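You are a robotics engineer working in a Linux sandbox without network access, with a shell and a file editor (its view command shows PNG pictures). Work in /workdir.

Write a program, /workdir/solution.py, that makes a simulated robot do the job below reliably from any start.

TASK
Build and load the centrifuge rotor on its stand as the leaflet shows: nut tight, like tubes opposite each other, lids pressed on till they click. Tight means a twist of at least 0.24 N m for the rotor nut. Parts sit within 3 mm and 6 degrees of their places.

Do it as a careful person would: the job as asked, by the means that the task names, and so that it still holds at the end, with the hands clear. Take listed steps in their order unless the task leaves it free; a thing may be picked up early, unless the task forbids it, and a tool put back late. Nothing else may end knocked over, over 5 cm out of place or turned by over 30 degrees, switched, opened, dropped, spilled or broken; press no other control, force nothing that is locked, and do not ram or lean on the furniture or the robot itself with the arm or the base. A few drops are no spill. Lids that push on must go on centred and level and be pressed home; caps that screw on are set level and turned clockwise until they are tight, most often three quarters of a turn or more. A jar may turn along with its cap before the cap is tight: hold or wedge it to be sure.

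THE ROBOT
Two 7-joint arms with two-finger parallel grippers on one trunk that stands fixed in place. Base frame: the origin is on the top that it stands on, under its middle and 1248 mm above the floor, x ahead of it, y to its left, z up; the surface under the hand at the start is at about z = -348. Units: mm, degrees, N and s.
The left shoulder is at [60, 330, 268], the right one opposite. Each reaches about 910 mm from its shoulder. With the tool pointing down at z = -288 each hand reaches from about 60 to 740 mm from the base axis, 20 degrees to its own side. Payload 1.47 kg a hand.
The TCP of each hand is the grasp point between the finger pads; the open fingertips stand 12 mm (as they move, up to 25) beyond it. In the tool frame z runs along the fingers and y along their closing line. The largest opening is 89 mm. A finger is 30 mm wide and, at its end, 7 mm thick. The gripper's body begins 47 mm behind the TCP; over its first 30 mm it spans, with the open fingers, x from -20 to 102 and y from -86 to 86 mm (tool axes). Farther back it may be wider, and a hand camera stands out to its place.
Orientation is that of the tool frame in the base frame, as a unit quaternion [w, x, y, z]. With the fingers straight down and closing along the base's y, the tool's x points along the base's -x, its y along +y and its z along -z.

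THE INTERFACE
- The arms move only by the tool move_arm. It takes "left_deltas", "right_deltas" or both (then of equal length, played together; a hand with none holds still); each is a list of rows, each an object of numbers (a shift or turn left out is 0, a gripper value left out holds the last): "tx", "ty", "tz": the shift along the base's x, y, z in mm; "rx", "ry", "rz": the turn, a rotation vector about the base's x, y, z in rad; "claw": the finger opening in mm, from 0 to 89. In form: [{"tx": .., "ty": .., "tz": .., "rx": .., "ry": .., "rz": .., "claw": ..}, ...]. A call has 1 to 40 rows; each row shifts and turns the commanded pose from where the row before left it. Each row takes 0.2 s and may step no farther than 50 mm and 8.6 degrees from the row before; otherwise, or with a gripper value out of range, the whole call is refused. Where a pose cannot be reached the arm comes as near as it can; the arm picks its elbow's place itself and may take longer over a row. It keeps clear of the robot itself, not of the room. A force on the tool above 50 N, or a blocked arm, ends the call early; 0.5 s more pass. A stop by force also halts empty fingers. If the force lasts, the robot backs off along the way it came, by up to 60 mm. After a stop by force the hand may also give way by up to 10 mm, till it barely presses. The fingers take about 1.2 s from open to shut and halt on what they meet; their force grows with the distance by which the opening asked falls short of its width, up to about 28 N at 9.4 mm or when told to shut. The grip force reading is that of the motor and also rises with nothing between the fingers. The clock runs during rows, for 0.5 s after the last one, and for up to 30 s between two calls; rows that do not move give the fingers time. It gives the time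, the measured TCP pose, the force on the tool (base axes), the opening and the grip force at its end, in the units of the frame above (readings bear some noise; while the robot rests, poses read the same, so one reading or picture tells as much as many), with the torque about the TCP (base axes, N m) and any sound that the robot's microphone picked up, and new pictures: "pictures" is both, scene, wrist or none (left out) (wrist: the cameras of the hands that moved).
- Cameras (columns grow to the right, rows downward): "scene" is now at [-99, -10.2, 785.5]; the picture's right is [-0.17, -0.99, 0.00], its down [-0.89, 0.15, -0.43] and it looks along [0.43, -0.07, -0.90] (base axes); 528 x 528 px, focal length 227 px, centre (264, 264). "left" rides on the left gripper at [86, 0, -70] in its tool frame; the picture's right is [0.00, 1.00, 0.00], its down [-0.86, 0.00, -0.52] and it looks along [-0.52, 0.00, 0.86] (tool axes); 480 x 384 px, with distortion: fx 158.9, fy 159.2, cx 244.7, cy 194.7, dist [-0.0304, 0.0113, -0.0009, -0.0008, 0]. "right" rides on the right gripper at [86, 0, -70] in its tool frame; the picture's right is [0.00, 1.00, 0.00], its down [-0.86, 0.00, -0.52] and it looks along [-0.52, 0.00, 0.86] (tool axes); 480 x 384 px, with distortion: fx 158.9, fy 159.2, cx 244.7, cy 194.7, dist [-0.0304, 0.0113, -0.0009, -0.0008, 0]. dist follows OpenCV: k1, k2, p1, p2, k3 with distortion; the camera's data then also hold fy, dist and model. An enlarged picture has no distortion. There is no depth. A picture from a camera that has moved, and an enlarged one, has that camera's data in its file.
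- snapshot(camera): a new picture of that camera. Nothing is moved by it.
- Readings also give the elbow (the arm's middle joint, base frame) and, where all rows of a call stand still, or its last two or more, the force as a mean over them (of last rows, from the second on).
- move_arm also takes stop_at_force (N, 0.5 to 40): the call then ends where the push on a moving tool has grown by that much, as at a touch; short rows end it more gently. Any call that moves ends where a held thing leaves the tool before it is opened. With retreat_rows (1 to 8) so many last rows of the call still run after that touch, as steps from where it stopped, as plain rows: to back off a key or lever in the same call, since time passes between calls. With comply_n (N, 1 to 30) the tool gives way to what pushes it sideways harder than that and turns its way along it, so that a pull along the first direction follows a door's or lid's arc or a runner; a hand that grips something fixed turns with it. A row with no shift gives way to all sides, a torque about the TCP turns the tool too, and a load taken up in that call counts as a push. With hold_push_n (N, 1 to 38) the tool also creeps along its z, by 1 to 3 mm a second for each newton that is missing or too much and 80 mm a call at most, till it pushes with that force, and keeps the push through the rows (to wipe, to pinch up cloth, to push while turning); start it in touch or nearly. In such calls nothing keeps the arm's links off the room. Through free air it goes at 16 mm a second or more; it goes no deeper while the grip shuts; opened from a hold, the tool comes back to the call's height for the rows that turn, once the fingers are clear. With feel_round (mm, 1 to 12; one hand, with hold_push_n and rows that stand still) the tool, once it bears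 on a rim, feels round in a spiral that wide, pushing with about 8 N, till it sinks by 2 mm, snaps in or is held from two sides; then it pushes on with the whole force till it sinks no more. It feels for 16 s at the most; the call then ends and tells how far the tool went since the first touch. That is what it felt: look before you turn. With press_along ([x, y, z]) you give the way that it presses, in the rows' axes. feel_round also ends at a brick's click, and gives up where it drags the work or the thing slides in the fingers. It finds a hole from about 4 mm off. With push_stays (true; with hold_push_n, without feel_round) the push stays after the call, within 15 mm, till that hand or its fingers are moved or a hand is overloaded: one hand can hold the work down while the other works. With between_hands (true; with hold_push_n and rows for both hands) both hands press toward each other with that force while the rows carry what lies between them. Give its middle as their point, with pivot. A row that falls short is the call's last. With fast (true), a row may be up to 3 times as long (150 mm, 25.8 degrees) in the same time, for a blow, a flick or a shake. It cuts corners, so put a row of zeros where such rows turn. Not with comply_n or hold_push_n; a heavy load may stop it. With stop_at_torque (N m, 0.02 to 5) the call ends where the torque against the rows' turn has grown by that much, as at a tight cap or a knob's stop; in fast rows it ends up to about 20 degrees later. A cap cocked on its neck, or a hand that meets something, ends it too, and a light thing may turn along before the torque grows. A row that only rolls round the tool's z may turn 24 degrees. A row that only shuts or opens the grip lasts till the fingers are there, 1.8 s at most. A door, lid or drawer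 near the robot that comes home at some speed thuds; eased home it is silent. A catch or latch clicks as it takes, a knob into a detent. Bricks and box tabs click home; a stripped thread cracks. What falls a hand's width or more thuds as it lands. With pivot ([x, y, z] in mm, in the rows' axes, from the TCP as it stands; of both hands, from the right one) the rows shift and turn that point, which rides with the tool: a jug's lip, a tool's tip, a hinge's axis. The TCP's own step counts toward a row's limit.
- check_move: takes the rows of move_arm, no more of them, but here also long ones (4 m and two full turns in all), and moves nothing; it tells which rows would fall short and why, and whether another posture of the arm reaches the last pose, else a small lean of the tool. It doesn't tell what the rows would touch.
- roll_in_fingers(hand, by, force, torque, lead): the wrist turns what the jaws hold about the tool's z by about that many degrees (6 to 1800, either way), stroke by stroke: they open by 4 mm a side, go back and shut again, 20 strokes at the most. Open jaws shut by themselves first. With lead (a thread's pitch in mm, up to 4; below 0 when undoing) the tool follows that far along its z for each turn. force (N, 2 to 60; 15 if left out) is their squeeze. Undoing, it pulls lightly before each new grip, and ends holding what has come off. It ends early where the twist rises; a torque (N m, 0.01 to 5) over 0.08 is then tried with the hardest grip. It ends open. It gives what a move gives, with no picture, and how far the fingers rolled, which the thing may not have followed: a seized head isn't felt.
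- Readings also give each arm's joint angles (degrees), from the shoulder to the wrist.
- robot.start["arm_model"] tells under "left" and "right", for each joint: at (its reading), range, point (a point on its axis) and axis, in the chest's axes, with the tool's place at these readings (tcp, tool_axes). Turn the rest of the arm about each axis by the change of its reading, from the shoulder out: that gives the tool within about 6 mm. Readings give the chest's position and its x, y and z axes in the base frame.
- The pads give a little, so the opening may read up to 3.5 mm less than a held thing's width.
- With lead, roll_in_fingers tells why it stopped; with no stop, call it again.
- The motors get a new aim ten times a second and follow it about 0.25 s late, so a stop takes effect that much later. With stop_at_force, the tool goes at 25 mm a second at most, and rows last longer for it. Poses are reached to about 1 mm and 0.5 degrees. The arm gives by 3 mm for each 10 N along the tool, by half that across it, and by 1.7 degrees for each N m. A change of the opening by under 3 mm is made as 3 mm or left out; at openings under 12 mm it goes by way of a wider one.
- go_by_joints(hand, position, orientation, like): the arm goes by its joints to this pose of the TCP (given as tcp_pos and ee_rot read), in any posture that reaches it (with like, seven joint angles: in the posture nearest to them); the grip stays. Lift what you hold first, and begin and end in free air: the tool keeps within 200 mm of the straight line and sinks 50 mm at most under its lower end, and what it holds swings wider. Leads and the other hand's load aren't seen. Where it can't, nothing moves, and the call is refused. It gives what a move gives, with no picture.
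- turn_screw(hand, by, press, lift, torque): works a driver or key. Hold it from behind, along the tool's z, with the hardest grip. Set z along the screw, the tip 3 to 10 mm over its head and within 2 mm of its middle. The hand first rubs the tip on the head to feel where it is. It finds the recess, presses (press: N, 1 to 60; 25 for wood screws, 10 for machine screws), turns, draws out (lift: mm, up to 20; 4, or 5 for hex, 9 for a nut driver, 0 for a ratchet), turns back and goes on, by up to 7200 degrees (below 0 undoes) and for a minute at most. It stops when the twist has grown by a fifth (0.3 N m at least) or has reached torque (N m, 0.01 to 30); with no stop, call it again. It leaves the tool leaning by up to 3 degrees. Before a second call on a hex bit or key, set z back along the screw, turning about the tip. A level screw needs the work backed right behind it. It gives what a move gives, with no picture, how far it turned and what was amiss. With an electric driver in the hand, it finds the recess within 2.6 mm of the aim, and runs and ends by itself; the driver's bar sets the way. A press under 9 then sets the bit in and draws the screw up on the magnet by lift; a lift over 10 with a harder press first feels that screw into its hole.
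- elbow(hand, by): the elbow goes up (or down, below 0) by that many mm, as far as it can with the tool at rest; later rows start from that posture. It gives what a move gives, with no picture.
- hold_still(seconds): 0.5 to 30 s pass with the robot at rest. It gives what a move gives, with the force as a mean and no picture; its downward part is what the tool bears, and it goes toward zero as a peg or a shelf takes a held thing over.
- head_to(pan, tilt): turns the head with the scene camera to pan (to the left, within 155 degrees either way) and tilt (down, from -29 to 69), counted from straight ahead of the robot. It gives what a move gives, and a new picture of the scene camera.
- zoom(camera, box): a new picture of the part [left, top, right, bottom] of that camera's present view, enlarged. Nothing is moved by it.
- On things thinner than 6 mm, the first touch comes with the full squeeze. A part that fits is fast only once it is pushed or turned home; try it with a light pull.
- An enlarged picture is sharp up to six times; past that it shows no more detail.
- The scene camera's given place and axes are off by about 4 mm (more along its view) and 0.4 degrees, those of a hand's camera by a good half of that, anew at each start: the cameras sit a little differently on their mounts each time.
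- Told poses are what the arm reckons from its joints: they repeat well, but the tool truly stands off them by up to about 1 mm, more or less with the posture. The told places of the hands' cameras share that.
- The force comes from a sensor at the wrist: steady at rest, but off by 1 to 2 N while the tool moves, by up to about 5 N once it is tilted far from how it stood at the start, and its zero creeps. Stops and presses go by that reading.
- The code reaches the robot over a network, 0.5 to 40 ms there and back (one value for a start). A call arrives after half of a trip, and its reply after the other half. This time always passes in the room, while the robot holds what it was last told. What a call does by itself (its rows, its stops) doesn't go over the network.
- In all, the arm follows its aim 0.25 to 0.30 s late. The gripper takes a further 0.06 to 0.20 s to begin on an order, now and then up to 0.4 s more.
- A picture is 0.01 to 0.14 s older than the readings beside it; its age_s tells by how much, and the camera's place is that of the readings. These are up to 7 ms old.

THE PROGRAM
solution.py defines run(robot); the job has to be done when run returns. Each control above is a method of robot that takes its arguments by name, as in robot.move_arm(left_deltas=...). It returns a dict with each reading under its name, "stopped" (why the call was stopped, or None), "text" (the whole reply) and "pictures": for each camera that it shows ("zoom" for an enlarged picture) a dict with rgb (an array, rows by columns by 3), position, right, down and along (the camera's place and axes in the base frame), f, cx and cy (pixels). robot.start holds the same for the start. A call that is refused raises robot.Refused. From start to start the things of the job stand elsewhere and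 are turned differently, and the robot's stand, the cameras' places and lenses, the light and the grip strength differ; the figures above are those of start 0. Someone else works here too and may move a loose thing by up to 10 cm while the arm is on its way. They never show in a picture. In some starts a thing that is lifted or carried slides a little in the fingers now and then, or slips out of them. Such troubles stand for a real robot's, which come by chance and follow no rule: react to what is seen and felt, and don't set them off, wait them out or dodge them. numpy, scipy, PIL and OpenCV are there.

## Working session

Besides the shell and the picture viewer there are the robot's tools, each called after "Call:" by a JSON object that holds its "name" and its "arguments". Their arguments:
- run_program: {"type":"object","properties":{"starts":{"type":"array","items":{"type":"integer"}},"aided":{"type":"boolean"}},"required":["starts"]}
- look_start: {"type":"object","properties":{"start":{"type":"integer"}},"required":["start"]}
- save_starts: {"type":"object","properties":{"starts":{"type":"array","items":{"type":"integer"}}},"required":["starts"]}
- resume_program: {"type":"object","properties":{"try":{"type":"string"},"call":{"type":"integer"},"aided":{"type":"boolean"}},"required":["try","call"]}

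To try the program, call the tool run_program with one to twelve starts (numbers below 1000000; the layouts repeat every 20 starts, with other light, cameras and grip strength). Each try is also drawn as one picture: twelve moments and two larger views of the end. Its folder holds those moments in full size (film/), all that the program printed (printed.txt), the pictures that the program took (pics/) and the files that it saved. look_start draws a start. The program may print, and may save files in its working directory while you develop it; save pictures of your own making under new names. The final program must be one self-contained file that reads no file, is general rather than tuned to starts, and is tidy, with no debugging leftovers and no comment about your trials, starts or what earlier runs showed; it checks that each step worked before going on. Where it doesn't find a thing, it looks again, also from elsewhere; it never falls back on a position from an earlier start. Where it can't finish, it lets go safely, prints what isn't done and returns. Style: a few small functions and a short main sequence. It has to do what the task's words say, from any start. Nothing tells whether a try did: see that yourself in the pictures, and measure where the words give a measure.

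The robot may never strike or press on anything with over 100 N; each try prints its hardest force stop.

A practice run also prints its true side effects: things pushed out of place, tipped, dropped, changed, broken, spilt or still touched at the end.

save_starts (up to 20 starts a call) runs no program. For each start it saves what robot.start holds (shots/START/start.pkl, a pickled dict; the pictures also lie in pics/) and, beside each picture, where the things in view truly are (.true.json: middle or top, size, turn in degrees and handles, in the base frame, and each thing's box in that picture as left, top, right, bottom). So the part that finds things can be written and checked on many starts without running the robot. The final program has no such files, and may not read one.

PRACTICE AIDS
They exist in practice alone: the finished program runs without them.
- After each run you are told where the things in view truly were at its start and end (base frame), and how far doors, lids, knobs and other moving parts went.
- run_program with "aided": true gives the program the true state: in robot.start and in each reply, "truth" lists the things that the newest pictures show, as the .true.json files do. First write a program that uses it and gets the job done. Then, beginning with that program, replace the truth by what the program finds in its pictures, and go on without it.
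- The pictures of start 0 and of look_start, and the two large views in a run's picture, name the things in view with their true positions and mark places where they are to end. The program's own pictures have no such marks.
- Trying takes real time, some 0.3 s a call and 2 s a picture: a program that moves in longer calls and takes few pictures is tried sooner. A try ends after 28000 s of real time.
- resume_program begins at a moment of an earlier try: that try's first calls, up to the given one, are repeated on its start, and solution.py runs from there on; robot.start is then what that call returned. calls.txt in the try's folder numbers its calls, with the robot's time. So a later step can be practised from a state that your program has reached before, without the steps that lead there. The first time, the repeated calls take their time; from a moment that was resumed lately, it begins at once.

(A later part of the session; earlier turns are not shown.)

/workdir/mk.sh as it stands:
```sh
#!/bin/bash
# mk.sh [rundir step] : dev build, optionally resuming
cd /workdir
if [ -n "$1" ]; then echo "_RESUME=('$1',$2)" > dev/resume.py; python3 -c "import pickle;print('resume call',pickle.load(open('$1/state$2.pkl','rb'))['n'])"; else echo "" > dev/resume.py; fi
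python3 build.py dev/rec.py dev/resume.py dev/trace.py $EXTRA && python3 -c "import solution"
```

```bash
cd /workdir && cat src/f_job.py
```

```text
# ---------------------------------------------------------------- picking up and putting down

def grips(shape):
    """Tool poses in an upright part's frame, by yaw and lean, and how much each is disliked."""
    yaws, leans = np.arange(0, 360, 90 if shape is YOKE else 15), np.array([0, 10, -10, 20, -20])
    heights = shape.hold + finger_reach(shape.width) * np.cos(np.radians(leans)) + 15 * np.sin(np.radians(abs(leans)))
    poses = [[at(pointing_down(yaw, lean), height * Z) for lean, height in zip(leans, heights)] for yaw in yaws]
    trunnions_hidden = (shape is BUCKET) * 3 * np.cos(np.radians(yaws[:, None])) ** 2
    return np.array(poses), abs(leans) / 3 + trunnions_hidden


def best_rest(shape, grip):
    """How a part can be put down from a grip with the hand in the clear: upright, else on its side, else None."""
    on_side = shape.resting(90) @ turn(Z, 180 - bearing(-grip[:3, 2]))
    for rest, level in ((shape.resting(0), 88 * (shape is SLIM_TUBE)), (on_side, 0)):
        centres, radii = hand_spheres(rest @ grip, shape.width)
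        if (rest @ grip)[2, 2] < -0.2 and (centres[:, 2] - radii)[radii > 10].min() > level + 8:
            return Part(shape, rest)


def fallen_grips(part, bench):
    """Tool poses at a fallen part's waist, in its frame; those are disliked that can't bring it nearer to upright."""
    shape, reach, poses = part.shape, finger_reach(part.shape.width), []
    yaws = bearing(part.pose[:3, 2]) + np.arange(0, 360, 180 if part.tilt() == 90 else 30)
    for yaw, lean in product(yaws, (-35, -25, -15, 0, 15, 30)):
        tool = at(pointing_down(yaw, lean), apply(part.pose, shape.waist * Z)) @ shift(z=11 - reach)
        tip = apply(tool, [(-15, 0, reach), (15, 0, reach)])[:, 2].min()
        poses.append(inverse(part.pose) @ shift(z=max(bench + 2.5 - tip, 0)) @ tool)
    rests = [best_rest(shape, pose) for pose in poses]
    return np.array(poses), np.array([20 + 25 * (rest.tilt() == part.tilt()) if rest else np.inf for rest in rests])


def hand_gaps(place, tools, opening, posts):
    near = [post for post in posts if np.linalg.norm(post[:2] - tools.reshape(-1, 4, 4)[0, :2, 3]) < 330]
    return place.room.gaps(*hand_spheres(tools, opening), near)[1:].min(0, initial=50)


def seat_costs(arm, step, poses):
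    """For each of the upright grips, how hard the seat is to reach with it."""
    costs, period = arm.reach_costs(arm.stand @ step.seat @ poses), int(len(poses) * step.shape.symmetry / 360) or 1
    return np.min([np.roll(costs, by, 0) for by in range(0, len(poses), period)], 0).clip(max=80)


def choose_grip(place, step, part):
    """The cost, arm and grip (tool pose in the part's frame) that suit both the part's place and its seat."""
    poses, dislike = fallen_grips(part, place.room.bench) if part.tilt() else grips(part.shape)
    tools, opening = part.pose @ poses, part.shape.width + 16
    gaps, loose_gaps = (hand_gaps(place, tools, opening, posts) for posts in (place.obstacles(part), place.furnishings()))
    dislike = dislike + ((14 - gaps).clip(0) / 2) ** 2 + ((10 - loose_gaps).clip(0, 25) / 4) ** 2
    choices = []
    for arm in place.arms:
        cost = np.where(gaps > 1, dislike, np.inf) + arm.reach_costs(tools)
        cost += 0 if part.tilt() else seat_costs(arm, step, poses)
        for tool in (tool for user, tool in place.tried if user is arm):
            cost += 12 * np.exp(-(((tools - tool) / (0.3, 0.3, 0.3, 20)) ** 2).sum((-1, -2)))
        best = np.unravel_index(cost.argmin(), cost.shape)
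        choices.append((cost[best], arm, poses[best]))
    return min(choices, key=lambda choice: choice[0])


def approach(place, arm, part, grip):
    """Brings the open hand over the part, looking twice on the way, and returns the part as last seen."""
    shape, tool = part.shape, part.pose @ grip
    rise = max(post[3] for post in part.posts()) + 40 - tool[2, 3]
    arm.travel(tool, max(place.room.bench + 180 - tool[2, 3], rise))
    place.observe(arm.look(part.middle(), 170))
    if not place.near(part, 8):
        raise Setback(f"the {shape.name} is not where it was")
    arm.glide(shift(z=rise) @ tool)
    view = arm.look(part.middle(), max(shape.radius + 45, 0.7 * shape.height * bool(part.tilt())))
    view.blockers += place.rotor_blockers()
    seen = view.settle(shape, part.pose)
    place.forget(place.near(part))
    if seen.rating < (0.6 if part.tilt() else 1) * LIKELY:
        raise Setback(f"the {shape.name} is not where it was")
    place.loose.append(seen)
    tool = aligned(seen.pose, part.pose, 0 if part.tilt() else shape.symmetry) @ grip
    if angle(tool[:3, 1], (part.pose @ grip)[:3, 1]) > 8:
        raise Setback(f"the {shape.name} is turned")
    arm.glide(shift(z=rise - 12) @ tool)
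    if arm.lower(tool) > 4:
        raise Setback(f"something is in the way of the fingers at the {shape.name}")
    return seen


def fetch(place, step):
    """Picks up a part for the step and returns the arm that holds it."""
    shape = step.shape
    choices = [(*choose_grip(place, step, part), part) for part in place.known(shape)]
    cost, arm, grip, part = min(choices, key=lambda choice: choice[0])
    if not np.isfinite(cost):
        place.forget([part])
        raise Setback(f"the {shape.name} is out of reach")
    place.tried.append((arm, part.pose @ grip))
    place.use(arm).claw(shape.width + 16)
    arm.source = approach(place, arm, part, grip)
    place.forget([arm.source])
    arm.claw(0)
    if abs(arm.opening - shape.width + 1) > 3:
        arm.release(shape)
        raise Setback(f"the fingers missed the {shape.name}")
    held = inverse(arm.pose) @ arm.source.pose
    arm.held = Part(shape, shift(y=-held[1, 3]) @ held)
    arm.glide(shift(z=70) @ arm.pose, step=10)
    return arm


def look_at_held(arm):
    """Measures how the part sits between the fingers, where it may have slid."""
    shape, pose = arm.held.shape, arm.pose @ arm.held.pose
    view = arm.look(apply(pose, 0.65 * shape.height * Z), max(shape.radius + 22, 0.7 * shape.height))
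    pinch = apply(inverse(pose), apply(arm.pose, 12 * Z))[2]
    pivot = frame(np.column_stack([np.cross(arm.pose[:3, 1], pose[:3, 2]), arm.pose[:3, 1], pose[:3, 2]]),
                  apply(pose, pinch * Z))
    spin = 4 * bool(shape.symmetry)
    fits = [view.fit(shape, pose, spread, pivot) for spread in ((2.5, 2.5, 2, 0.3, 0.7, spin), (6, 2, 12, 0.3, 12, spin))]
    near, far = (view.support(shape, fit)[0] for fit in fits)
    if max(near, far) > LIKELY:
        arm.held = Part(shape, inverse(arm.pose) @ fits[int(far > 1.15 * near)], max(near, far))


def put_down(place, arm, pose, posts=()):
    """Stands or lays the held part at the pose and lets go."""
    shape = arm.held.shape
    arm.travel(pose @ inverse(arm.held.pose), CLEAR_HEIGHT, posts)
    look_at_held(arm)
    tool = pose @ inverse(arm.held.pose)
    arm.glide(shift(z=CLEAR_HEIGHT) @ tool)
    if arm.lower(shift(z=-5) @ tool) > 13:
        raise Setback(f"something is in the way of the {shape.name}")
    place.loose.append(Part(shape, pose, 1))
    arm.release(shape)


def set_down(place, arm):
    """Puts the held part on a free spot of the bench: upright, or else lying so that it can be stood up next."""
    shape, grip, posts = arm.held.shape, inverse(arm.held.pose), place.obstacles() + place.furnishings()
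    rest, (spots, dislike) = best_rest(shape, grip) or arm.source, place.free_spots(arm.pose)
    poses = np.array([[shift(*spot) @ turn(Z, yaw) @ rest.pose for yaw in range(0, 360, 30)] for spot in spots])
    costs = dislike[:, None] + arm.reach_costs(poses @ grip, posts)
    if rest.tilt():
        righting = [at(pointing_down(bearing(pose[:3, 2]), -30), apply(pose, shape.waist * Z) + 15 * Z)
                    for pose in poses.reshape(-1, 4, 4)]
        costs += arm.reach_costs(np.reshape(righting, poses.shape), posts).clip(max=100)
    put_down(place, arm, poses.reshape(-1, 4, 4)[costs.argmin()], posts)


def empty_hand(place, arm):
    """Puts back what the hand holds; failing that, lowers it till it bears and lets go there."""
    if arm.held:
        with suppress(Setback):
            put_down(place, arm, arm.source.pose)
    if arm.held:
        arm.lower(at(arm.pose, [*arm.pose[:2, 3], place.room.bench]))
        arm.release(arm.held.shape)


# ---------------------------------------------------------------- the job

HOVER = 178
ATTEMPTS = 14
NUT_TORQUE = 0.35
NUT_PITCH = 1.25


@dataclass(eq=False)
class Step:
    """A part to be put on an earlier one (or the stand), at `offset` in that one's frame.

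    `proud` is how far above its place it comes to rest before it is screwed or pressed home.
    `put` is where it has been put, in the stand's frame.
    """
    shape: Shape
    base: "Step" = None
    offset: np.ndarray = None
    proud: float = 0
    put: np.ndarray = None

    @property
    def seat(self):
        if self.put is not None:
            return self.put
        return self.base.seat @ self.offset if self.base else np.eye(4)


def leaflet():
    stand = Step(STAND)
    yoke, nut = Step(YOKE, stand, shift(z=84)), Step(NUT, stand, shift(z=112), proud=7.5)
    buckets = [Step(BUCKET, yoke, turn(Z, 90 * i) @ shift(71.5, 0, -54)) for i in (0, 2, 1, 3)]
    adapters = [Step(shape, bucket, shift(z=4))
                for shape, bucket in zip(2 * [SLIM_ADAPTER] + 2 * [WIDE_ADAPTER], buckets)]
    tubes = [Step(shape, adapter, shift(z=5)) for shape, adapter in zip(2 * [SLIM_TUBE] + 2 * [WIDE_TUBE], adapters)]
    lids = [Step(LID, bucket, shift(z=82), proud=3) for bucket in buckets]
    return [yoke, nut, *buckets, *adapters, *tubes, *lids]


def measure(place, arm, step, spread):
    """A part of the rotor as the hand camera sees it from where the hand is."""
    shape, pose = step.shape, arm.stand @ step.seat
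    view = arm.look(apply(pose, 0.8 * shape.height * Z), shape.radius + 30)
    view.blockers += place.rotor_blockers(but=step)
    if arm.held:
        view.blockers.append((arm.pose @ arm.held.pose, [*arm.held.shape.solids, *arm.held.shape.clear]))
    pose = view.fit(shape, pose, (*spread, 0, 0, 2 * bool(shape.symmetry)))
    return Part(shape, pose, view.support(shape, pose)[0])


def hover(place, arm, step):
    """Carries the part to above its seat and returns its goal as the hand camera sees it."""
    seat, shape = arm.stand @ step.seat, step.shape
    tools = np.array([seat @ turn(Z, yaw) @ inverse(arm.held.pose) for yaw in range(0, 360, shape.symmetry or 15)])
    others = [post for post in place.obstacles() if np.linalg.norm(post[:2] - seat[:2, 3]) > 60]
    tool = arm.easiest(tools, ((12 - hand_gaps(place, tools, arm.opening, others)).clip(0) / 2) ** 2)
    back = -35 * np.cross(tool[:3, 1], -Z)
    arm.travel(shift(*back[:2]) @ tool, HOVER - step.seat[2, 3])
    look_at_held(arm)
    base = measure(place, arm, step.base, (5, 5, 0.7))
    if base.rating < LIKELY:
        empty_hand(place, arm)
        place.refind_rotor(arm)
        raise Setback(f"the {base.shape.name} is not where it was")
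    return aligned(base.pose @ step.offset, arm.pose @ arm.held.pose, shape.symmetry)


def lower_into_seat(arm, step, goal):
    """Lowers the part till it bears and tells whether it has come to its resting place."""
    tool, entry = goal @ inverse(arm.held.pose), step.base.shape.height - step.offset[2, 3]
    arm.glide(shift(z=HOVER - step.seat[2, 3]) @ tool)
    for height in (entry + 12, entry + 4, step.proud - 6):
        if arm.lower(shift(z=height) @ tool, force=8) > 2:
            break
    if step.shape is BUCKET and 2 < arm.pose[2, 3] - tool[2, 3] < 7:
        arm.lower(shift(z=-6) @ tool, force=16)
    return arm.pose[2, 3] - tool[2, 3] < step.proud + 3


def insert(place, arm, step):
    """Puts the held part in its seat, pushing a lid on, and lets go."""
    for _ in range(3):
        goal = hover(place, arm, step)
        step.put = inverse(arm.stand) @ goal
        for hand in place.arms:
            hand.clicked = False
        if lower_into_seat(arm, step, goal):
            if step.shape is LID and not arm.clicked:
                arm.rows([{}] * 10, hold_push_n=20, press_along=[0, 0, -1])
            return arm.release(step.shape)
        step.put = None
    raise Setback(f"the {step.shape.name} doesn't go in")


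def deliver(place, step):
    """Brings a part to the step's seat, or a fallen one nearer to being upright."""
    place.search(step.shape)
    arm = fetch(place, step)
    if arm.source.tilt() and (step.shape is not SLIM_TUBE or best_rest(SLIM_TUBE, inverse(arm.held.pose)).tilt()):
        set_down(place, arm)
    else:
        insert(place, arm, step)


def check_seat(place, step, proud):
    """Makes sure that the part sits in its seat, at most `proud` too high, and notes just where."""
    arm, shape, seat = place.active, step.shape, place.active.stand @ step.seat
    arm.claw(OPEN)
    for turns in ((), (0, 45, -45, 180), (90, -90, 135, -135)):
        if turns:
            arm.inspect(apply(seat, shape.height * Z), 100, 230, turns)
        seen = measure(place, arm, step, (4, 4, 6 + proud))
        if seen.rating > 1.4 * LIKELY and seen.pose[2, 3] - seat[2, 3] < proud + 2.5:
            step.put = inverse(arm.stand) @ at(seen.pose, [*seen.pose[:2, 3], seat[2, 3]])
            return
    step.put = None
    if seen.rating > 1.4 * LIKELY:
        place.loose.append(seen)
    raise Setback(f"the {shape.name} doesn't sit in its place")


def reach_over(place, step, height, opening):
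    """Brings a hand, pointing straight down, to where its fingertips are that far above the seat.

    Returns the arm and how much higher it was stopped.
    """
    choices = []
    for arm in place.arms:
        spot = apply(arm.stand @ step.seat, (height + finger_reach(opening)) * Z)
        tools = np.array([at(pointing_down(yaw), spot) for yaw in range(0, 360, 30)])
        costs = arm.reach_costs(tools) + 20 * (arm is not place.active)
        choices.append((costs.min(), arm, tools[costs.argmin()]))
    _, arm, tool = min(choices, key=lambda choice: choice[0])
    place.use(arm).travel(tool, 35)
    arm.claw(opening)
    return arm, arm.lower(tool)


def tighten(place, step):
    arm, _ = reach_over(place, step, step.proud + NUT.hold, NUT.width + 12)
    for _ in range(5):
        reply = arm.note(arm.robot.roll_in_fingers(hand=arm.side, by=1080, torque=NUT_TORQUE, lead=NUT_PITCH))
        if "rose to the torque asked for" in reply["text"]:
            return arm.release(NUT)
    raise Setback("the nut doesn't come tight")


def press_home(place, step):
    """Pushes on the middle of the lid with the fingers nearly shut."""
    arm, proud = reach_over(place, step, LID.height, 16)
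    arm.rows([{}] * 20, hold_push_n=38, press_along=[0, 0, -1])
    arm.glide(shift(z=30) @ arm.pose)
    if proud > 1 and not arm.clicked:
        place.loose.append(Part(LID, arm.stand @ step.seat @ shift(z=proud), 1))
        step.put = None
        raise Setback("the lid doesn't click")


def secure(place, step):
    """Checks the part that was put in its seat, and screws or presses it home."""
    check_seat(place, step, step.proud)
    if step.shape is NUT:
        tighten(place, step)
        check_seat(place, step, 0)
    if step.shape is LID and not any(arm.clicked for arm in place.arms):
        press_home(place, step)
    place.built.append(step)


def complete(place, step):
    for _ in range(ATTEMPTS):
        try:
            if step.put is None:
                empty_hand(place, place.active)
                deliver(place, step)
            if step.put is not None:
                return secure(place, step)
        except Setback as setback:
            print(f"Trying again: {setback}.")
            step.put = None if place.active.held else step.put
    raise Defeat(f"the {step.shape.name} could not be put in its place")


def run(robot):
    steps, place = leaflet(), None
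    try:
        place = Workplace(robot)
        place.take_bearings()
        place.survey()
        for step in steps:
            complete(place, step)
    except (Defeat, Setback, robot.Refused) as trouble:
        left = [step.shape.name for step in steps if not place or step not in place.built]
        print(f"Not finished: {trouble}. Still to be put on the rotor: {', '.join(left)}.")
    for arm in place.arms if place else ():
        with suppress(Setback, robot.Refused):
            empty_hand(place, arm)
            arm.park()
```

```bash
cd /workdir && cat dev/rec.py dev/trace.py dev/inject.py dev/droptest.py; ls runs dev
```

```text
import pickle as _pk, time as _tm
class Rec:
    """dev: records pictures + truth."""
    def __init__(s, robot):
        s.r=robot; s.Refused=robot.Refused; s.start=robot.start; s.log=[]; s.tag=''; s.state={}; s.n=0; s.t0=_tm.time(); s._t=None
    def __getattr__(s, name):
        f=getattr(s.r,name)
        def call(**k):
            try: r=f(**k)
            except s.Refused as e: print(f'#{s.n} refused',name,e); raise
            s.n+=1; s.truth=r.get('truth') or getattr(s,'_t',None); s._t=s.truth
            s.state.update({a:b for a,b in r.items() if a.startswith(('left_','right_','time'))})
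            with open('state.txt','a') as o: o.write(f"{s.n} {name} {s.tag} {r.get('time')} "+' '.join(str(r.get(a+b)) for a in ('left','right') for b in ('_tcp_pos','_width','_finger_force','_ft_force'))+'\n')
            odd=[l for l in r['text'].split('\n') if name!='zoom' and not l.startswith(('left','right','chest','head','time','hardest','stops')) and 'as much as was asked' not in l and l.strip()]
            if odd: print(f'#{s.n}   {name}:',' | '.join(odd)[:400])
            for cam,p in (r.get('pictures') or {}).items():
                p=dict(p); p['rgb']=cv2.imencode('.png',p['rgb'])[1]
                with open('rec.pkl','ab') as o: _pk.dump(dict(n=s.n,tag=s.tag,cam=k.get('camera',cam),pic=p,truth=r.get('truth'),state=dict(s.state)),o)
            return r
        return call
np.set_printoptions(suppress=True,precision=2,linewidth=220)
_NAMES={'rotor stand':STAND,'rotor yoke':YOKE,'rotor nut':NUT,'rotor bucket':BUCKET,'slim bore adapter':SLIM_ADAPTER,'wide bore adapter':WIDE_ADAPTER,'slim culture tube':SLIM_TUBE,'wide culture tube':WIDE_TUBE,'bucket lid':LID}
_R=[None]
_print=print
def print(*a):
    if str(a[0]).startswith('Not fin'): _print(*a)
    if str(a[0]).startswith('Trying'): return
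    with open('log.txt','a') as f: _print(*a,file=f)
def _six(p): return np.r_[p[:3,3],Rotation.from_matrix(p[:3,:3]).as_rotvec(degrees=True)]
def _f(v):
    if isinstance(v,np.ndarray): return str(_six(v)) if v.shape==(4,4) else (str(v) if v.size<8 else '..')
    if isinstance(v,Part): return f'<{v.shape.name} {_six(v.pose)} r{v.rating:.2f}>'
    if isinstance(v,Step): return f'[{v.shape.name}]'
    if isinstance(v,Shape): return v.name
    if isinstance(v,Arm): return v.side
    if isinstance(v,float): return '%.2f'%v
    if isinstance(v,(tuple,list)): return '('+' '.join(_f(x) for x in v)+')' if len(v)<7 and not any(isinstance(x,tuple) and len(x)==2 for x in v) else ('('+' '.join(_f(x) for x in v[:4])+')' if isinstance(v[0],Part) else '')
    if isinstance(v,(int,str)) or v is None: return str(v)
    return ''
def _wrap(owner,name,after=None):
    fn=owner[name] if isinstance(owner,dict) else getattr(owner,name)
    def w(*a,**k):
        r=_R[0]; old=r.tag; r.tag=name
        try: out=fn(*a,**k)
        finally: r.tag=old
        print(f'#{r.n} {name}',_f(a),'->',_f(out),after(*a) if after else ''); return out
    if isinstance(owner,dict): owner[name]=w
    else: setattr(owner,name,w)
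_g=globals()
_wrap(_g,'find_stand'); _wrap(_g,'refind'); _wrap(_g,'calibrate',lambda a,s:f'corr {_six(a.correction)} stand {_six(a.stand)} edge {a.room.edge:.1f}')
_wrap(Workplace,'survey',lambda p,*a:'\n   '+'\n   '.join(_f(x)+('' if x in p.known(x.shape) else ' extra') for x in sorted(p.loose,key=lambda x:x.shape.name)))
_wrap(Workplace,'suspects'); _wrap(_g,'examine',lambda a,p,b:'')
_wrap(_g,'approach'); _wrap(_g,'put_down')
_wrap(_g,'fetch',lambda p,s:' '.join(f'{_f(a.held)} w{a.opening} q{np.degrees(a.joints).round()}' for a in p.arms if a.held))
_wrap(_g,'look_at_held',lambda a:_f(a.held)); _wrap(_g,'measure',lambda p,a,s,sp:'nominal '+_f(a.stand@s.seat))
_wrap(_g,'lower_into_seat',lambda a,s,g:'short %.1f'%((a.pose@a.held.pose)[2,3]-g[2,3]-s.proud))
for _n in ('tighten','press_home','reach_over'): _wrap(_g,_n)
_si=Setback.__init__
def _sinit(s,*a): print(f'#{_R[0].n} !!',*a); _si(s,*a)
Setback.__init__=_sinit
_run=run
_steps=leaflet()
def leaflet(): return _steps[_RESUME[1]:] if _RESUME else _steps
_complete=complete
def complete(place,step):
    i=_steps.index(step)
    _pk.dump(dict(n=_R[0].n,loose=[(p.shape.name,p.pose,p.rating) for p in place.loose],seats=[s.put for s in _steps],sites=place.sites,active=place.arms.index(place.active),rack=place.rack,stand=place.stand,room=vars(place.room),
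        arms=[(a.correction,a.stand,a.mount,a.lens,a.size) for a in place.arms],start={k:v for k,v in place.arms[0].robot.start.items()}),open(f'state{i}.pkl','wb'))
    print(f'== step {i} {step.shape.name} at call {_R[0].n}')
    return _complete(place,step)
try: _RESUME
except NameError: _RESUME=None
if _RESUME:
    def _init(s,robot):
        d=_pk.load(open(f'/workdir/{_RESUME[0]}/state{_RESUME[1]}.pkl','rb')); robot.start=d['start']; robot.n=d['n']
        s.arms=[Arm(robot,x) for x in ('left','right')]; now=robot.hold_still(seconds=0.5); s.room=Room(**d['room']); s.stand=d['stand']; s.rack=d['rack']; s.tried=[]; s.sites=d['sites']; s.active=s.arms[d['active']]
        for a,x in zip(s.arms,d['arms']): a.correction,a.stand,a.mount,a.lens,a.size=x; a.room=s.room; a.note(now)
        names={x.name:x for x in KIT}; s.loose=[Part(names[n],p,r) for n,p,r in d['loose']]; s.built=_steps[:_RESUME[1]]
        for st,seat in zip(_steps,d['seats']): st.put=seat
        s.survey=s.take_bearings=lambda:None
    Workplace.__init__=_init
def run(robot):
    _R[0]=Rec(robot)
    try: _run(_R[0])
    except Exception as e:
        import traceback; print(traceback.format_exc()); _print('CRASH',repr(e)[:200]); raise SystemExit(1)
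    finally: _print('calls',_R[0].n,'real',round(_tm.time()-_R[0].t0),'cpu',round(_tm.process_time()))

_rng=None
def _truth(shape=None):
    R=_R[0]; return [t for t in R.truth or [] if _NAMES.get(t['name']) is shape or shape is None]
def _drop(place,arm,wild):
    """dev only: lets go of the part on purpose, to practise the recovery."""
    global _rng
    shape=arm.held.shape; rng=_rng
    way=place.stand[:2,3]-arm.pose[:2,3]; way=way/np.linalg.norm(way); v=[0,0,10]
    if wild or rng.random()<0.55:
        arm.follow(arm.ascent(arm.pose,arm.joints)[1:]); a=rng.uniform(0,6.28); v=[*(rng.uniform(0,20)*(way+0.5*np.array([np.cos(a),np.sin(a)]))),0]
    a=rng.uniform(0,6.28); axis=arm.pose[:3,1]*rng.choice([-1,1]) if wild else np.array([np.cos(a),np.sin(a),0])
    arm.move(at(turn(axis,rng.uniform(55,75) if wild else rng.uniform(0,10))@arm.pose,arm.pose[:3,3]))
    print(f'#{_R[0].n} INJECT',shape.name,'wild' if wild else '',_f(arm.pose@arm.held.pose))
    arm.held=None; row=dict(zip(('tx','ty','tz'),map(float,v)))
    arm.rows([row,dict(row,claw=float(shape.width+10)),row,row,row])

_cg=choose_grip
def choose_grip(place,step,part):
    c=_cg(place,step,part); return (c[0]-1000*bool(part.tilt()),*c[1:])
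def _run(robot):
    global _rng
    _rng=np.random.default_rng(int(robot.start['pictures']['scene']['rgb'].sum())%100000)
    place=Workplace(robot); place.take_bearings(); place.survey(); out=[]
    for shape in _rng.permutation([NUT,BUCKET,BUCKET,SLIM_ADAPTER,WIDE_ADAPTER,SLIM_TUBE,WIDE_TUBE,LID,LID]):
        if robot.state['time']>_BUDGET: break
        step=[s for s in _steps if s.shape is shape][0]; print('== test',shape.name,robot.n); res='tries'; dropped=False
        for k in range(7):
            try:
                empty_hand(place,place.active); place.search(shape)
                if dropped and shape is BUCKET and res=='tries' and k==1: pass
                if dropped and not any(p.tilt() for p in place.known(shape)): res=f'ok{k}'; break
                arm=fetch(place,step)
                if not dropped and not arm.source.tilt():
                    _drop(place,arm,shape in (NUT,LID) and _rng.random()<0.6); dropped=True; robot.tag='after'; place.scan(np.array([*arm.pose[:2,3],place.room.bench]))
                    T=[t for t in _truth(shape) if t['tilt']>5]; print('TRUTH',[(t['centre'],t['tilt']) for t in T]); out.append(f"{shape.name}:{[t['tilt'] for t in T]}")
                    if shape is BUCKET and T:
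                        robot.tag='extra'
                        for j in range(6):
                            with suppress(Setback): place.active.inspect(np.array(T[0]['centre']),90,270,[60*j,60*j+15,60*j-15],-20*(j%2))
                    robot.tag=''
                elif shape is SLIM_TUBE: look_at_held(arm); empty_hand(place,arm); res='picked'; break
                else: set_down(place,arm)
            except Setback: pass
            except Defeat: res='lost'; break
        print('RESULT',shape.name,res); out.append(res)
    _print(' '.join(out)); empty_hand(place,place.active)
_BUDGET=1300
dev:
collect.py
droptest.py
exp1.py
inject.py
ondrop.py
rec.py
resume.py
trace.py

runs:
002_start1
003_start1
005_start0
006_start0
007_start0
008_start0
009_start0
010_start0
011_start1
011_start14
012_start0
012_start14
013_start0
013_start14
014_start0
014_start14
014_start16
014_start2
014_start3
014_start9
015_start1
015_start10
015_start11
015_start12
015_start13
015_start15
015_start19
015_start4
015_start5
015_start6
015_start7
015_start8
016_start19
```

```bash
cd /workdir && EXTRA="dev/inject.py dev/droptest.py" ./mk.sh && tail -5 solution.py && nproc
```

```text
            except Setback: pass
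            except Defeat: res='lost'; break
        print('RESULT',shape.name,res); out.append(res)
    _print(' '.join(out)); empty_hand(place,place.active)
_BUDGET=1300
2
```

Call:
{"name": "run_program", "arguments": {"starts": [15,7,2,3,4,5,9,12], "aided": true}}

```text
start 15: the program ran to its end; ended at 1327 s after 1060 calls; force stops 0; side effects: sr adapter3 on the floor; sr bucket0 was dropped, not set down; sr bucket3 was dropped, not set down; sr tube0 was dropped, not set down; sr adapter3 was dropped, not set down; sr adapter0 was dropped, not set down; picture: runs/017_start15/film.png
truly, at the start (base frame, mm): rotor stand middle [382.0, 31.0, -284.0], turned 94.0 degrees; rotor yoke middle [384.0, -174.0, -334.0], turned 178.0 degrees; rotor bucket middle [603.0, -339.0, -304.0], turned 115.0 degrees; wide bore adapter middle [366.0, 218.0, -300.0], turned 124.0 degrees; wide culture tube middle [433.0, 175.0, -290.0], turned -144.0 degrees; rotor bucket middle [669.0, -128.0, -304.0], turned 74.0 degrees; slim bore adapter middle [621.0, 442.0, -300.0], turned -177.0 degrees; slim culture tube middle [367.0, 444.0, -283.0], turned 93.0 degrees; rotor bucket middle [248.0, -366.0, -304.0], turned 16.0 degrees; wide bore adapter middle [201.0, 539.0, -300.0], turned -49.0 degrees; wide culture tube middle [638.0, 347.0, -290.0], turned -56.0 degrees; slim bore adapter middle [549.0, 451.0, -300.0], turned 26.0 degrees; slim culture tube middle [255.0, 439.0, -283.0], turned 93.0 degrees; rotor nut middle [441.0, -412.0, -338.0], turned 150.0 degrees; bucket lid middle [373.0, 323.0, -321.0], turned -41.0 degrees; bucket lid middle [540.0, 168.0, -321.0], turned -30.0 degrees
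truly, at the end (base frame, mm): 
wide tube:[89] ok1 bucket:[90] ok1 lid:[92] tries bucket:[90, 90] ok1 wide adapter:[90] ok2 nut:[] ok1 slim adapter:[] ok2
calls 1060 real 1612 cpu 183

start 7: the program ran to its end; ended at 1377 s after 1096 calls; force stops 0; side effects: sr tube0 on the floor; picture: runs/017_start7/film.png
truly, at the start (base frame, mm): rotor stand middle [486.0, -35.0, -284.0], turned -92.0 degrees; rotor yoke middle [392.0, -280.0, -334.0], turned 90.0 degrees; rotor bucket middle [634.0, -292.0, -304.0], turned 58.0 degrees; wide bore adapter middle [354.0, 288.0, -300.0], turned -107.0 degrees; wide culture tube middle [419.0, 446.0, -290.0], turned 50.0 degrees; rotor bucket middle [547.0, -447.0, -304.0], turned -127.0 degrees; slim bore adapter middle [533.0, 308.0, -300.0], turned -126.0 degrees; slim culture tube middle [369.0, 396.0, -283.0], turned 99.0 degrees; rotor bucket middle [369.0, -430.0, -304.0], turned 45.0 degrees; wide bore adapter middle [342.0, 199.0, -300.0], turned 0.0 degrees; wide culture tube middle [617.0, 118.0, -290.0], turned -121.0 degrees; rotor bucket middle [269.0, -516.0, -304.0], turned -170.0 degrees; slim bore adapter middle [267.0, 298.0, -300.0], turned 54.0 degrees; slim culture tube middle [258.0, 378.0, -283.0], turned 99.0 degrees; rotor nut middle [556.0, -307.0, -338.0], turned 10.0 degrees; bucket lid middle [328.0, -90.0, -321.0], turned -62.0 degrees
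truly, at the end (base frame, mm): rotor stand middle [486.0, -35.0, -284.0], turned -92.0 degrees; rotor yoke middle [392.0, -281.0, -334.0], turned 90.0 degrees; rotor bucket middle [634.0, -292.0, -304.0], turned 58.0 degrees; wide bore adapter middle [397.0, 308.0, -300.0], turned -24.0 degrees; wide culture tube middle [427.0, 762.0, -1232.0], turned -14.0 degrees; rotor bucket middle [624.0, -372.0, -324.0], turned -47.0 degrees; slim bore adapter middle [497.0, 342.0, -328.0], turned -135.0 degrees; slim culture tube middle [317.0, 329.0, -339.0], turned -46.0 degrees; rotor bucket middle [402.0, -459.0, -304.0], turned 45.0 degrees; wide bore adapter middle [346.0, 194.0, -300.0], turned -33.0 degrees; wide culture tube middle [617.0, 118.0, -290.0], turned -121.0 degrees; rotor bucket middle [269.0, -516.0, -304.0], turned -170.0 degrees; slim bore adapter middle [457.0, 218.0, -300.0], turned 173.0 degrees; slim culture tube middle [257.0, 381.0, -283.0], turned 100.0 degrees; rotor nut middle [556.0, -307.0, -338.0], turned 10.0 degrees; bucket lid middle [361.0, 81.0, -321.0], turned -6.0 degrees
slim adapter:[90] tries bucket:[] ok1 wide adapter:[90] ok2 lid:[] ok4 slim tube:[88] picked wide tube:[89] ok1 bucket:[90] ok1 lid:[] tries
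calls 1096 real 1661 cpu 192

start 2: the program ran to its end; ended at 1348 s after 1041 calls; force stops 0; side effects: none; picture: runs/017_start2/film.png
truly, at the start (base frame, mm): rotor stand middle [412.0, -74.0, -284.0], turned -1.0 degrees; rotor yoke middle [471.0, -303.0, -334.0], turned 99.0 degrees; rotor bucket middle [340.0, -499.0, -304.0], turned 87.0 degrees; wide bore adapter middle [440.0, 75.0, -300.0], turned 160.0 degrees; rotor bucket middle [641.0, -429.0, -304.0], turned 61.0 degrees; slim bore adapter middle [364.0, 238.0, -300.0], turned 91.0 degrees; slim culture tube middle [364.0, 344.0, -283.0], turned 84.0 degrees; rotor bucket middle [456.0, -498.0, -304.0], turned -67.0 degrees; wide bore adapter middle [281.0, 244.0, -300.0], turned 32.0 degrees; wide culture tube middle [364.0, 432.0, -290.0], turned -96.0 degrees; slim bore adapter middle [485.0, 171.0, -300.0], turned -66.0 degrees; slim culture tube middle [253.0, 356.0, -283.0], turned 84.0 degrees; bucket lid middle [521.0, 81.0, -321.0], turned -34.0 degrees; bucket lid middle [585.0, 398.0, -321.0], turned 170.0 degrees; bucket lid middle [637.0, 166.0, -321.0], turned -40.0 degrees; bucket lid middle [354.0, 112.0, -321.0], turned 95.0 degrees
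truly, at the end (base frame, mm): rotor stand middle [412.0, -74.0, -284.0], turned -1.0 degrees; rotor yoke middle [471.0, -303.0, -334.0], turned 99.0 degrees; rotor bucket middle [340.0, -499.0, -304.0], turned 87.0 degrees; wide bore adapter middle [367.0, 126.0, -300.0], turned -71.0 degrees; rotor bucket middle [641.0, -429.0, -304.0], turned 61.0 degrees; slim bore adapter middle [364.0, 238.0, -300.0], turned 91.0 degrees; slim culture tube middle [364.0, 344.0, -283.0], turned 84.0 degrees; rotor bucket middle [553.0, -536.0, -324.0], turned -142.0 degrees; wide bore adapter middle [281.0, 244.0, -300.0], turned 32.0 degrees; wide culture tube middle [364.0, 432.0, -290.0], turned -96.0 degrees; rotor bucket middle [230.0, -488.0, -304.0], turned 131.0 degrees; slim bore adapter middle [532.0, 196.0, -300.0], turned 13.0 degrees; slim culture tube middle [253.0, 356.0, -283.0], turned 84.0 degrees; rotor nut middle [469.0, -187.0, -338.0], turned -1.0 degrees; bucket lid middle [527.0, 75.0, -321.0], turned -31.0 degrees; bucket lid middle [585.0, 398.0, -321.0], turned 170.0 degrees
lid:[180] tries tries bucket:[90] ok1 nut:[] ok1 wide adapter:[90] ok2 slim adapter:[90] ok2
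calls 1041 real 1554 cpu 188

start 3: the program ran to its end; ended at 1400 s after 1085 calls; force stops 0; side effects: none; picture: runs/017_start3/film.png
truly, at the start (base frame, mm): rotor stand middle [393.0, -50.0, -284.0], turned 90.0 degrees; rotor yoke middle [526.0, -256.0, -334.0], turned -12.0 degrees; rotor bucket middle [382.0, -408.0, -304.0], turned -178.0 degrees; wide bore adapter middle [590.0, 341.0, -300.0], turned 99.0 degrees; wide culture tube middle [290.0, 282.0, -290.0], turned 145.0 degrees; slim culture tube middle [376.0, 355.0, -283.0], turned 90.0 degrees; rotor bucket middle [461.0, -549.0, -304.0], turned 111.0 degrees; wide bore adapter middle [295.0, 199.0, -300.0], turned 71.0 degrees; wide culture tube middle [405.0, 77.0, -290.0], turned 59.0 degrees; rotor bucket middle [245.0, -410.0, -304.0], turned 80.0 degrees; slim bore adapter middle [574.0, 430.0, -300.0], turned 65.0 degrees; slim culture tube middle [264.0, 355.0, -283.0], turned 90.0 degrees; rotor nut middle [632.0, -400.0, -338.0], turned -53.0 degrees; bucket lid middle [570.0, 86.0, -321.0], turned -93.0 degrees; bucket lid middle [386.0, 174.0, -321.0], turned -43.0 degrees; bucket lid middle [585.0, 226.0, -321.0], turned -74.0 degrees
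truly, at the end (base frame, mm): rotor stand middle [393.0, -50.0, -284.0], turned 90.0 degrees; rotor yoke middle [526.0, -256.0, -334.0], turned -12.0 degrees; rotor bucket middle [418.0, -418.0, -304.0], turned 150.0 degrees; wide bore adapter middle [578.0, -82.0, -300.0], turned 109.0 degrees; wide culture tube middle [290.0, 282.0, -290.0], turned 145.0 degrees; rotor bucket middle [219.0, -518.0, -304.0], turned 143.0 degrees; slim culture tube middle [376.0, 355.0, -283.0], turned 90.0 degrees; rotor bucket middle [372.0, -519.0, -324.0], turned 69.0 degrees; wide bore adapter middle [295.0, 199.0, -300.0], turned 71.0 degrees; wide culture tube middle [563.0, 36.0, -332.0], turned 39.0 degrees; rotor bucket middle [245.0, -410.0, -304.0], turned 80.0 degrees; slim bore adapter middle [574.0, 430.0, -300.0], turned 65.0 degrees; slim culture tube middle [264.0, 355.0, -283.0], turned 90.0 degrees; rotor nut middle [632.0, -400.0, -338.0], turned -53.0 degrees; bucket lid middle [551.0, 127.0, -321.0], turned -94.0 degrees; bucket lid middle [342.0, 242.0, -322.0], turned 179.0 degrees
lid:[92] tries wide adapter:[90] ok3 bucket:[90] tries
calls 1085 real 1709 cpu 219

start 4: the program ran to its end; ended at 1330 s after 1021 calls; force stops 0; side effects: none; picture: runs/017_start4/film.png
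truly, at the start (base frame, mm): rotor stand middle [381.0, 48.0, -284.0], turned 89.0 degrees; rotor yoke middle [388.0, -161.0, -334.0], turned 90.0 degrees; rotor bucket middle [558.0, -171.0, -304.0], turned -95.0 degrees; wide bore adapter middle [418.0, 542.0, -300.0], turned -20.0 degrees; wide culture tube middle [532.0, 285.0, -290.0], turned 177.0 degrees; rotor bucket middle [569.0, -361.0, -304.0], turned 177.0 degrees; slim bore adapter middle [530.0, 435.0, -300.0], turned 8.0 degrees; slim culture tube middle [376.0, 452.0, -283.0], turned 96.0 degrees; wide bore adapter middle [436.0, 209.0, -300.0], turned -3.0 degrees; wide culture tube middle [329.0, 343.0, -290.0], turned 121.0 degrees; rotor bucket middle [334.0, -416.0, -304.0], turned -170.0 degrees; slim culture tube middle [264.0, 439.0, -283.0], turned 96.0 degrees; rotor nut middle [354.0, -289.0, -338.0], turned 130.0 degrees; bucket lid middle [322.0, 212.0, -321.0], turned -53.0 degrees; bucket lid middle [562.0, -40.0, -321.0], turned 27.0 degrees; bucket lid middle [301.0, 540.0, -321.0], turned 110.0 degrees
truly, at the end (base frame, mm): rotor stand middle [381.0, 48.0, -284.0], turned 89.0 degrees; rotor yoke middle [388.0, -161.0, -334.0], turned 90.0 degrees; rotor bucket middle [265.0, -305.0, -324.0], turned 155.0 degrees; wide bore adapter middle [466.0, 572.0, -328.0], turned -75.0 degrees; wide culture tube middle [602.0, 217.0, -332.0], turned -137.0 degrees; rotor bucket middle [569.0, -361.0, -304.0], turned 177.0 degrees; slim bore adapter middle [536.0, -81.0, -300.0], turned -44.0 degrees; slim culture tube middle [376.0, 448.0, -283.0], turned 95.0 degrees; rotor bucket middle [213.0, -455.0, -304.0], turned 89.0 degrees; wide bore adapter middle [436.0, 209.0, -300.0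], turned -3.0 degrees; wide culture tube middle [329.0, 343.0, -290.0], turned 121.0 degrees; rotor bucket middle [321.0, -426.0, -304.0], turned -147.0 degrees; slim bore adapter middle [201.0, 542.0, -300.0], turned 23.0 degrees; slim culture tube middle [265.0, 438.0, -283.0], turned 95.0 degrees; rotor nut middle [350.0, -196.0, -322.0], turned 167.0 degrees; bucket lid middle [322.0, 212.0, -321.0], turned -53.0 degrees
lid:[] tries nut:[] ok4 slim adapter:[90] ok4 wide tube:[89] ok1 bucket:[90] ok2
calls 1021 real 1577 cpu 192

start 5: the program ran to its end; ended at 1475 s after 1189 calls; force stops 0; side effects: sr tube0 on the floor; sr adapter1 on the floor; picture: runs/017_start5/film.png
truly, at the start (base frame, mm): rotor stand middle [384.0, 34.0, -284.0], turned 90.0 degrees; rotor yoke middle [385.0, -160.0, -334.0], turned 86.0 degrees; rotor bucket middle [447.0, -427.0, -304.0], turned -41.0 degrees; wide bore adapter middle [485.0, 541.0, -300.0], turned 176.0 degrees; wide culture tube middle [294.0, 524.0, -290.0], turned -24.0 degrees; rotor bucket middle [211.0, -230.0, -304.0], turned 3.0 degrees; slim bore adapter middle [585.0, 428.0, -300.0], turned 129.0 degrees; slim culture tube middle [376.0, 455.0, -283.0], turned 90.0 degrees; rotor bucket middle [272.0, -445.0, -304.0], turned -18.0 degrees; wide bore adapter middle [356.0, 237.0, -300.0], turned -84.0 degrees; wide culture tube middle [566.0, 538.0, -290.0], turned -126.0 degrees; rotor bucket middle [319.0, -329.0, -304.0], turned -95.0 degrees; slim bore adapter middle [485.0, 365.0, -300.0], turned -5.0 degrees; slim culture tube middle [264.0, 455.0, -283.0], turned 90.0 degrees; rotor nut middle [529.0, -185.0, -338.0], turned -112.0 degrees; bucket lid middle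 [600.0, -79.0, -321.0], turned -86.0 degrees
truly, at the end (base frame, mm): rotor stand middle [384.0, 34.0, -284.0], turned 90.0 degrees; rotor yoke middle [385.0, -160.0, -334.0], turned 86.0 degrees; rotor bucket middle [447.0, -427.0, -304.0], turned -41.0 degrees; wide bore adapter middle [485.0, 541.0, -300.0], turned 176.0 degrees; wide culture tube middle [363.0, 1099.0, -1232.0], turned -15.0 degrees; rotor bucket middle [211.0, -230.0, -304.0], turned 3.0 degrees; slim bore adapter middle [1740.0, 643.0, -1228.0], turned -127.0 degrees; slim culture tube middle [376.0, 455.0, -283.0], turned 90.0 degrees; rotor bucket middle [272.0, -445.0, -304.0], turned -18.0 degrees; wide bore adapter middle [334.0, 333.0, -300.0], turned -45.0 degrees; wide culture tube middle [566.0, 538.0, -290.0], turned -126.0 degrees; rotor bucket middle [277.0, -329.0, -304.0], turned -41.0 degrees; slim bore adapter middle [483.0, 365.0, -300.0], turned -2.0 degrees; slim culture tube middle [264.0, 455.0, -283.0], turned 90.0 degrees; rotor nut middle [529.0, -185.0, -338.0], turned -112.0 degrees; bucket lid middle [600.0, -79.0, -321.0], turned -86.0 degrees
wide adapter:[90] ok3 bucket:[] ok1 wide tube:[89] ok1 slim adapter:[90] ok4
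calls 1189 real 1630 cpu 220

start 9: the program ran to its end; ended at 1269 s after 952 calls; force stops 0; side effects: sr bucket3 on the floor; picture: runs/017_start9/film.png
truly, at the start (base frame, mm): rotor stand middle [392.0, -54.0, -284.0], turned 92.0 degrees; rotor yoke middle [635.0, -190.0, -334.0], turned -74.0 degrees; rotor bucket middle [207.0, -312.0, -304.0], turned -75.0 degrees; wide bore adapter middle [365.0, 118.0, -300.0], turned 97.0 degrees; wide culture tube middle [394.0, 445.0, -290.0], turned 30.0 degrees; rotor bucket middle [365.0, -409.0, -304.0], turned -161.0 degrees; slim bore adapter middle [225.0, 427.0, -300.0], turned -170.0 degrees; slim culture tube middle [368.0, 351.0, -283.0], turned 85.0 degrees; rotor bucket middle [231.0, -428.0, -304.0], turned 140.0 degrees; wide bore adapter middle [434.0, 225.0, -300.0], turned -20.0 degrees; wide culture tube middle [312.0, 355.0, -285.0], turned 85.0 degrees; rotor bucket middle [449.0, -361.0, -304.0], turned 21.0 degrees; slim bore adapter middle [201.0, 253.0, -300.0], turned 137.0 degrees; slim culture tube middle [257.0, 360.0, -283.0], turned 85.0 degrees; rotor nut middle [306.0, -553.0, -338.0], turned 4.0 degrees; bucket lid middle [437.0, 95.0, -321.0], turned 93.0 degrees
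truly, at the end (base frame, mm): 
bucket:[] ok1 wide tube:[88] ok2 wide adapter:[90] ok2 bucket:[90] ok1 slim adapter:[85] tries nut:[175] lost lid:[] ok2 lid:[] ok1 slim tube:[9] picked
calls 952 real 1534 cpu 191

start 12: the program ran to its end; ended at 2538 s after 1903 calls; force stops 0; side effects: none; picture: runs/017_start12/film.png
truly, at the start (base frame, mm): rotor stand middle [387.0, 11.0, -284.0], turned 99.0 degrees; rotor yoke middle [551.0, -215.0, -334.0], turned 77.0 degrees; rotor bucket middle [431.0, -373.0, -304.0], turned -90.0 degrees; wide bore adapter middle [591.0, 212.0, -300.0], turned 162.0 degrees; wide culture tube middle [324.0, 346.0, -290.0], turned -107.0 degrees; rotor bucket middle [320.0, -312.0, -304.0], turned -74.0 degrees; slim bore adapter middle [420.0, 241.0, -300.0], turned -15.0 degrees; slim culture tube middle [371.0, 425.0, -283.0], turned 83.0 degrees; rotor bucket middle [371.0, -459.0, -304.0], turned 19.0 degrees; wide bore adapter middle [599.0, 358.0, -300.0], turned -93.0 degrees; wide culture tube middle [326.0, 280.0, -290.0], turned 152.0 degrees; rotor bucket middle [219.0, -317.0, -304.0], turned 133.0 degrees; slim bore adapter middle [306.0, 539.0, -300.0], turned -109.0 degrees; slim culture tube middle [260.0, 440.0, -283.0], turned 83.0 degrees; rotor nut middle [387.0, -174.0, -338.0], turned 130.0 degrees; bucket lid middle [582.0, 140.0, -321.0], turned 175.0 degrees
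truly, at the end (base frame, mm): rotor stand middle [387.0, 11.0, -284.0], turned 99.0 degrees; rotor yoke middle [551.0, -215.0, -334.0], turned 77.0 degrees; rotor bucket middle [372.0, -353.0, -324.0], turned 95.0 degrees; wide bore adapter middle [591.0, 212.0, -300.0], turned 162.0 degrees; wide culture tube middle [324.0, 346.0, -290.0], turned -107.0 degrees; rotor bucket middle [319.0, -310.0, -304.0], turned -73.0 degrees; slim bore adapter middle [423.0, 242.0, -300.0], turned -13.0 degrees; slim culture tube middle [371.0, 425.0, -283.0], turned 83.0 degrees; rotor bucket middle [485.0, -473.0, -317.0], turned 76.0 degrees; wide bore adapter middle [599.0, 358.0, -300.0], turned -93.0 degrees; wide culture tube middle [326.0, 280.0, -290.0], turned 152.0 degrees; rotor bucket middle [219.0, -317.0, -304.0], turned 133.0 degrees; slim bore adapter middle [306.0, 539.0, -300.0], turned -109.0 degrees; slim culture tube middle [260.0, 440.0, -283.0], turned 83.0 degrees; rotor nut middle [358.0, -209.0, -338.0], turned -15.0 degrees; bucket lid middle [587.0, 140.0, -321.0], turned 174.0 degrees
lid:[] tries nut:[180] ok3 bucket:[90] ok1 lid:[] tries bucket:[90, 79] ok1
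calls 1903 real 2751 cpu 404
```

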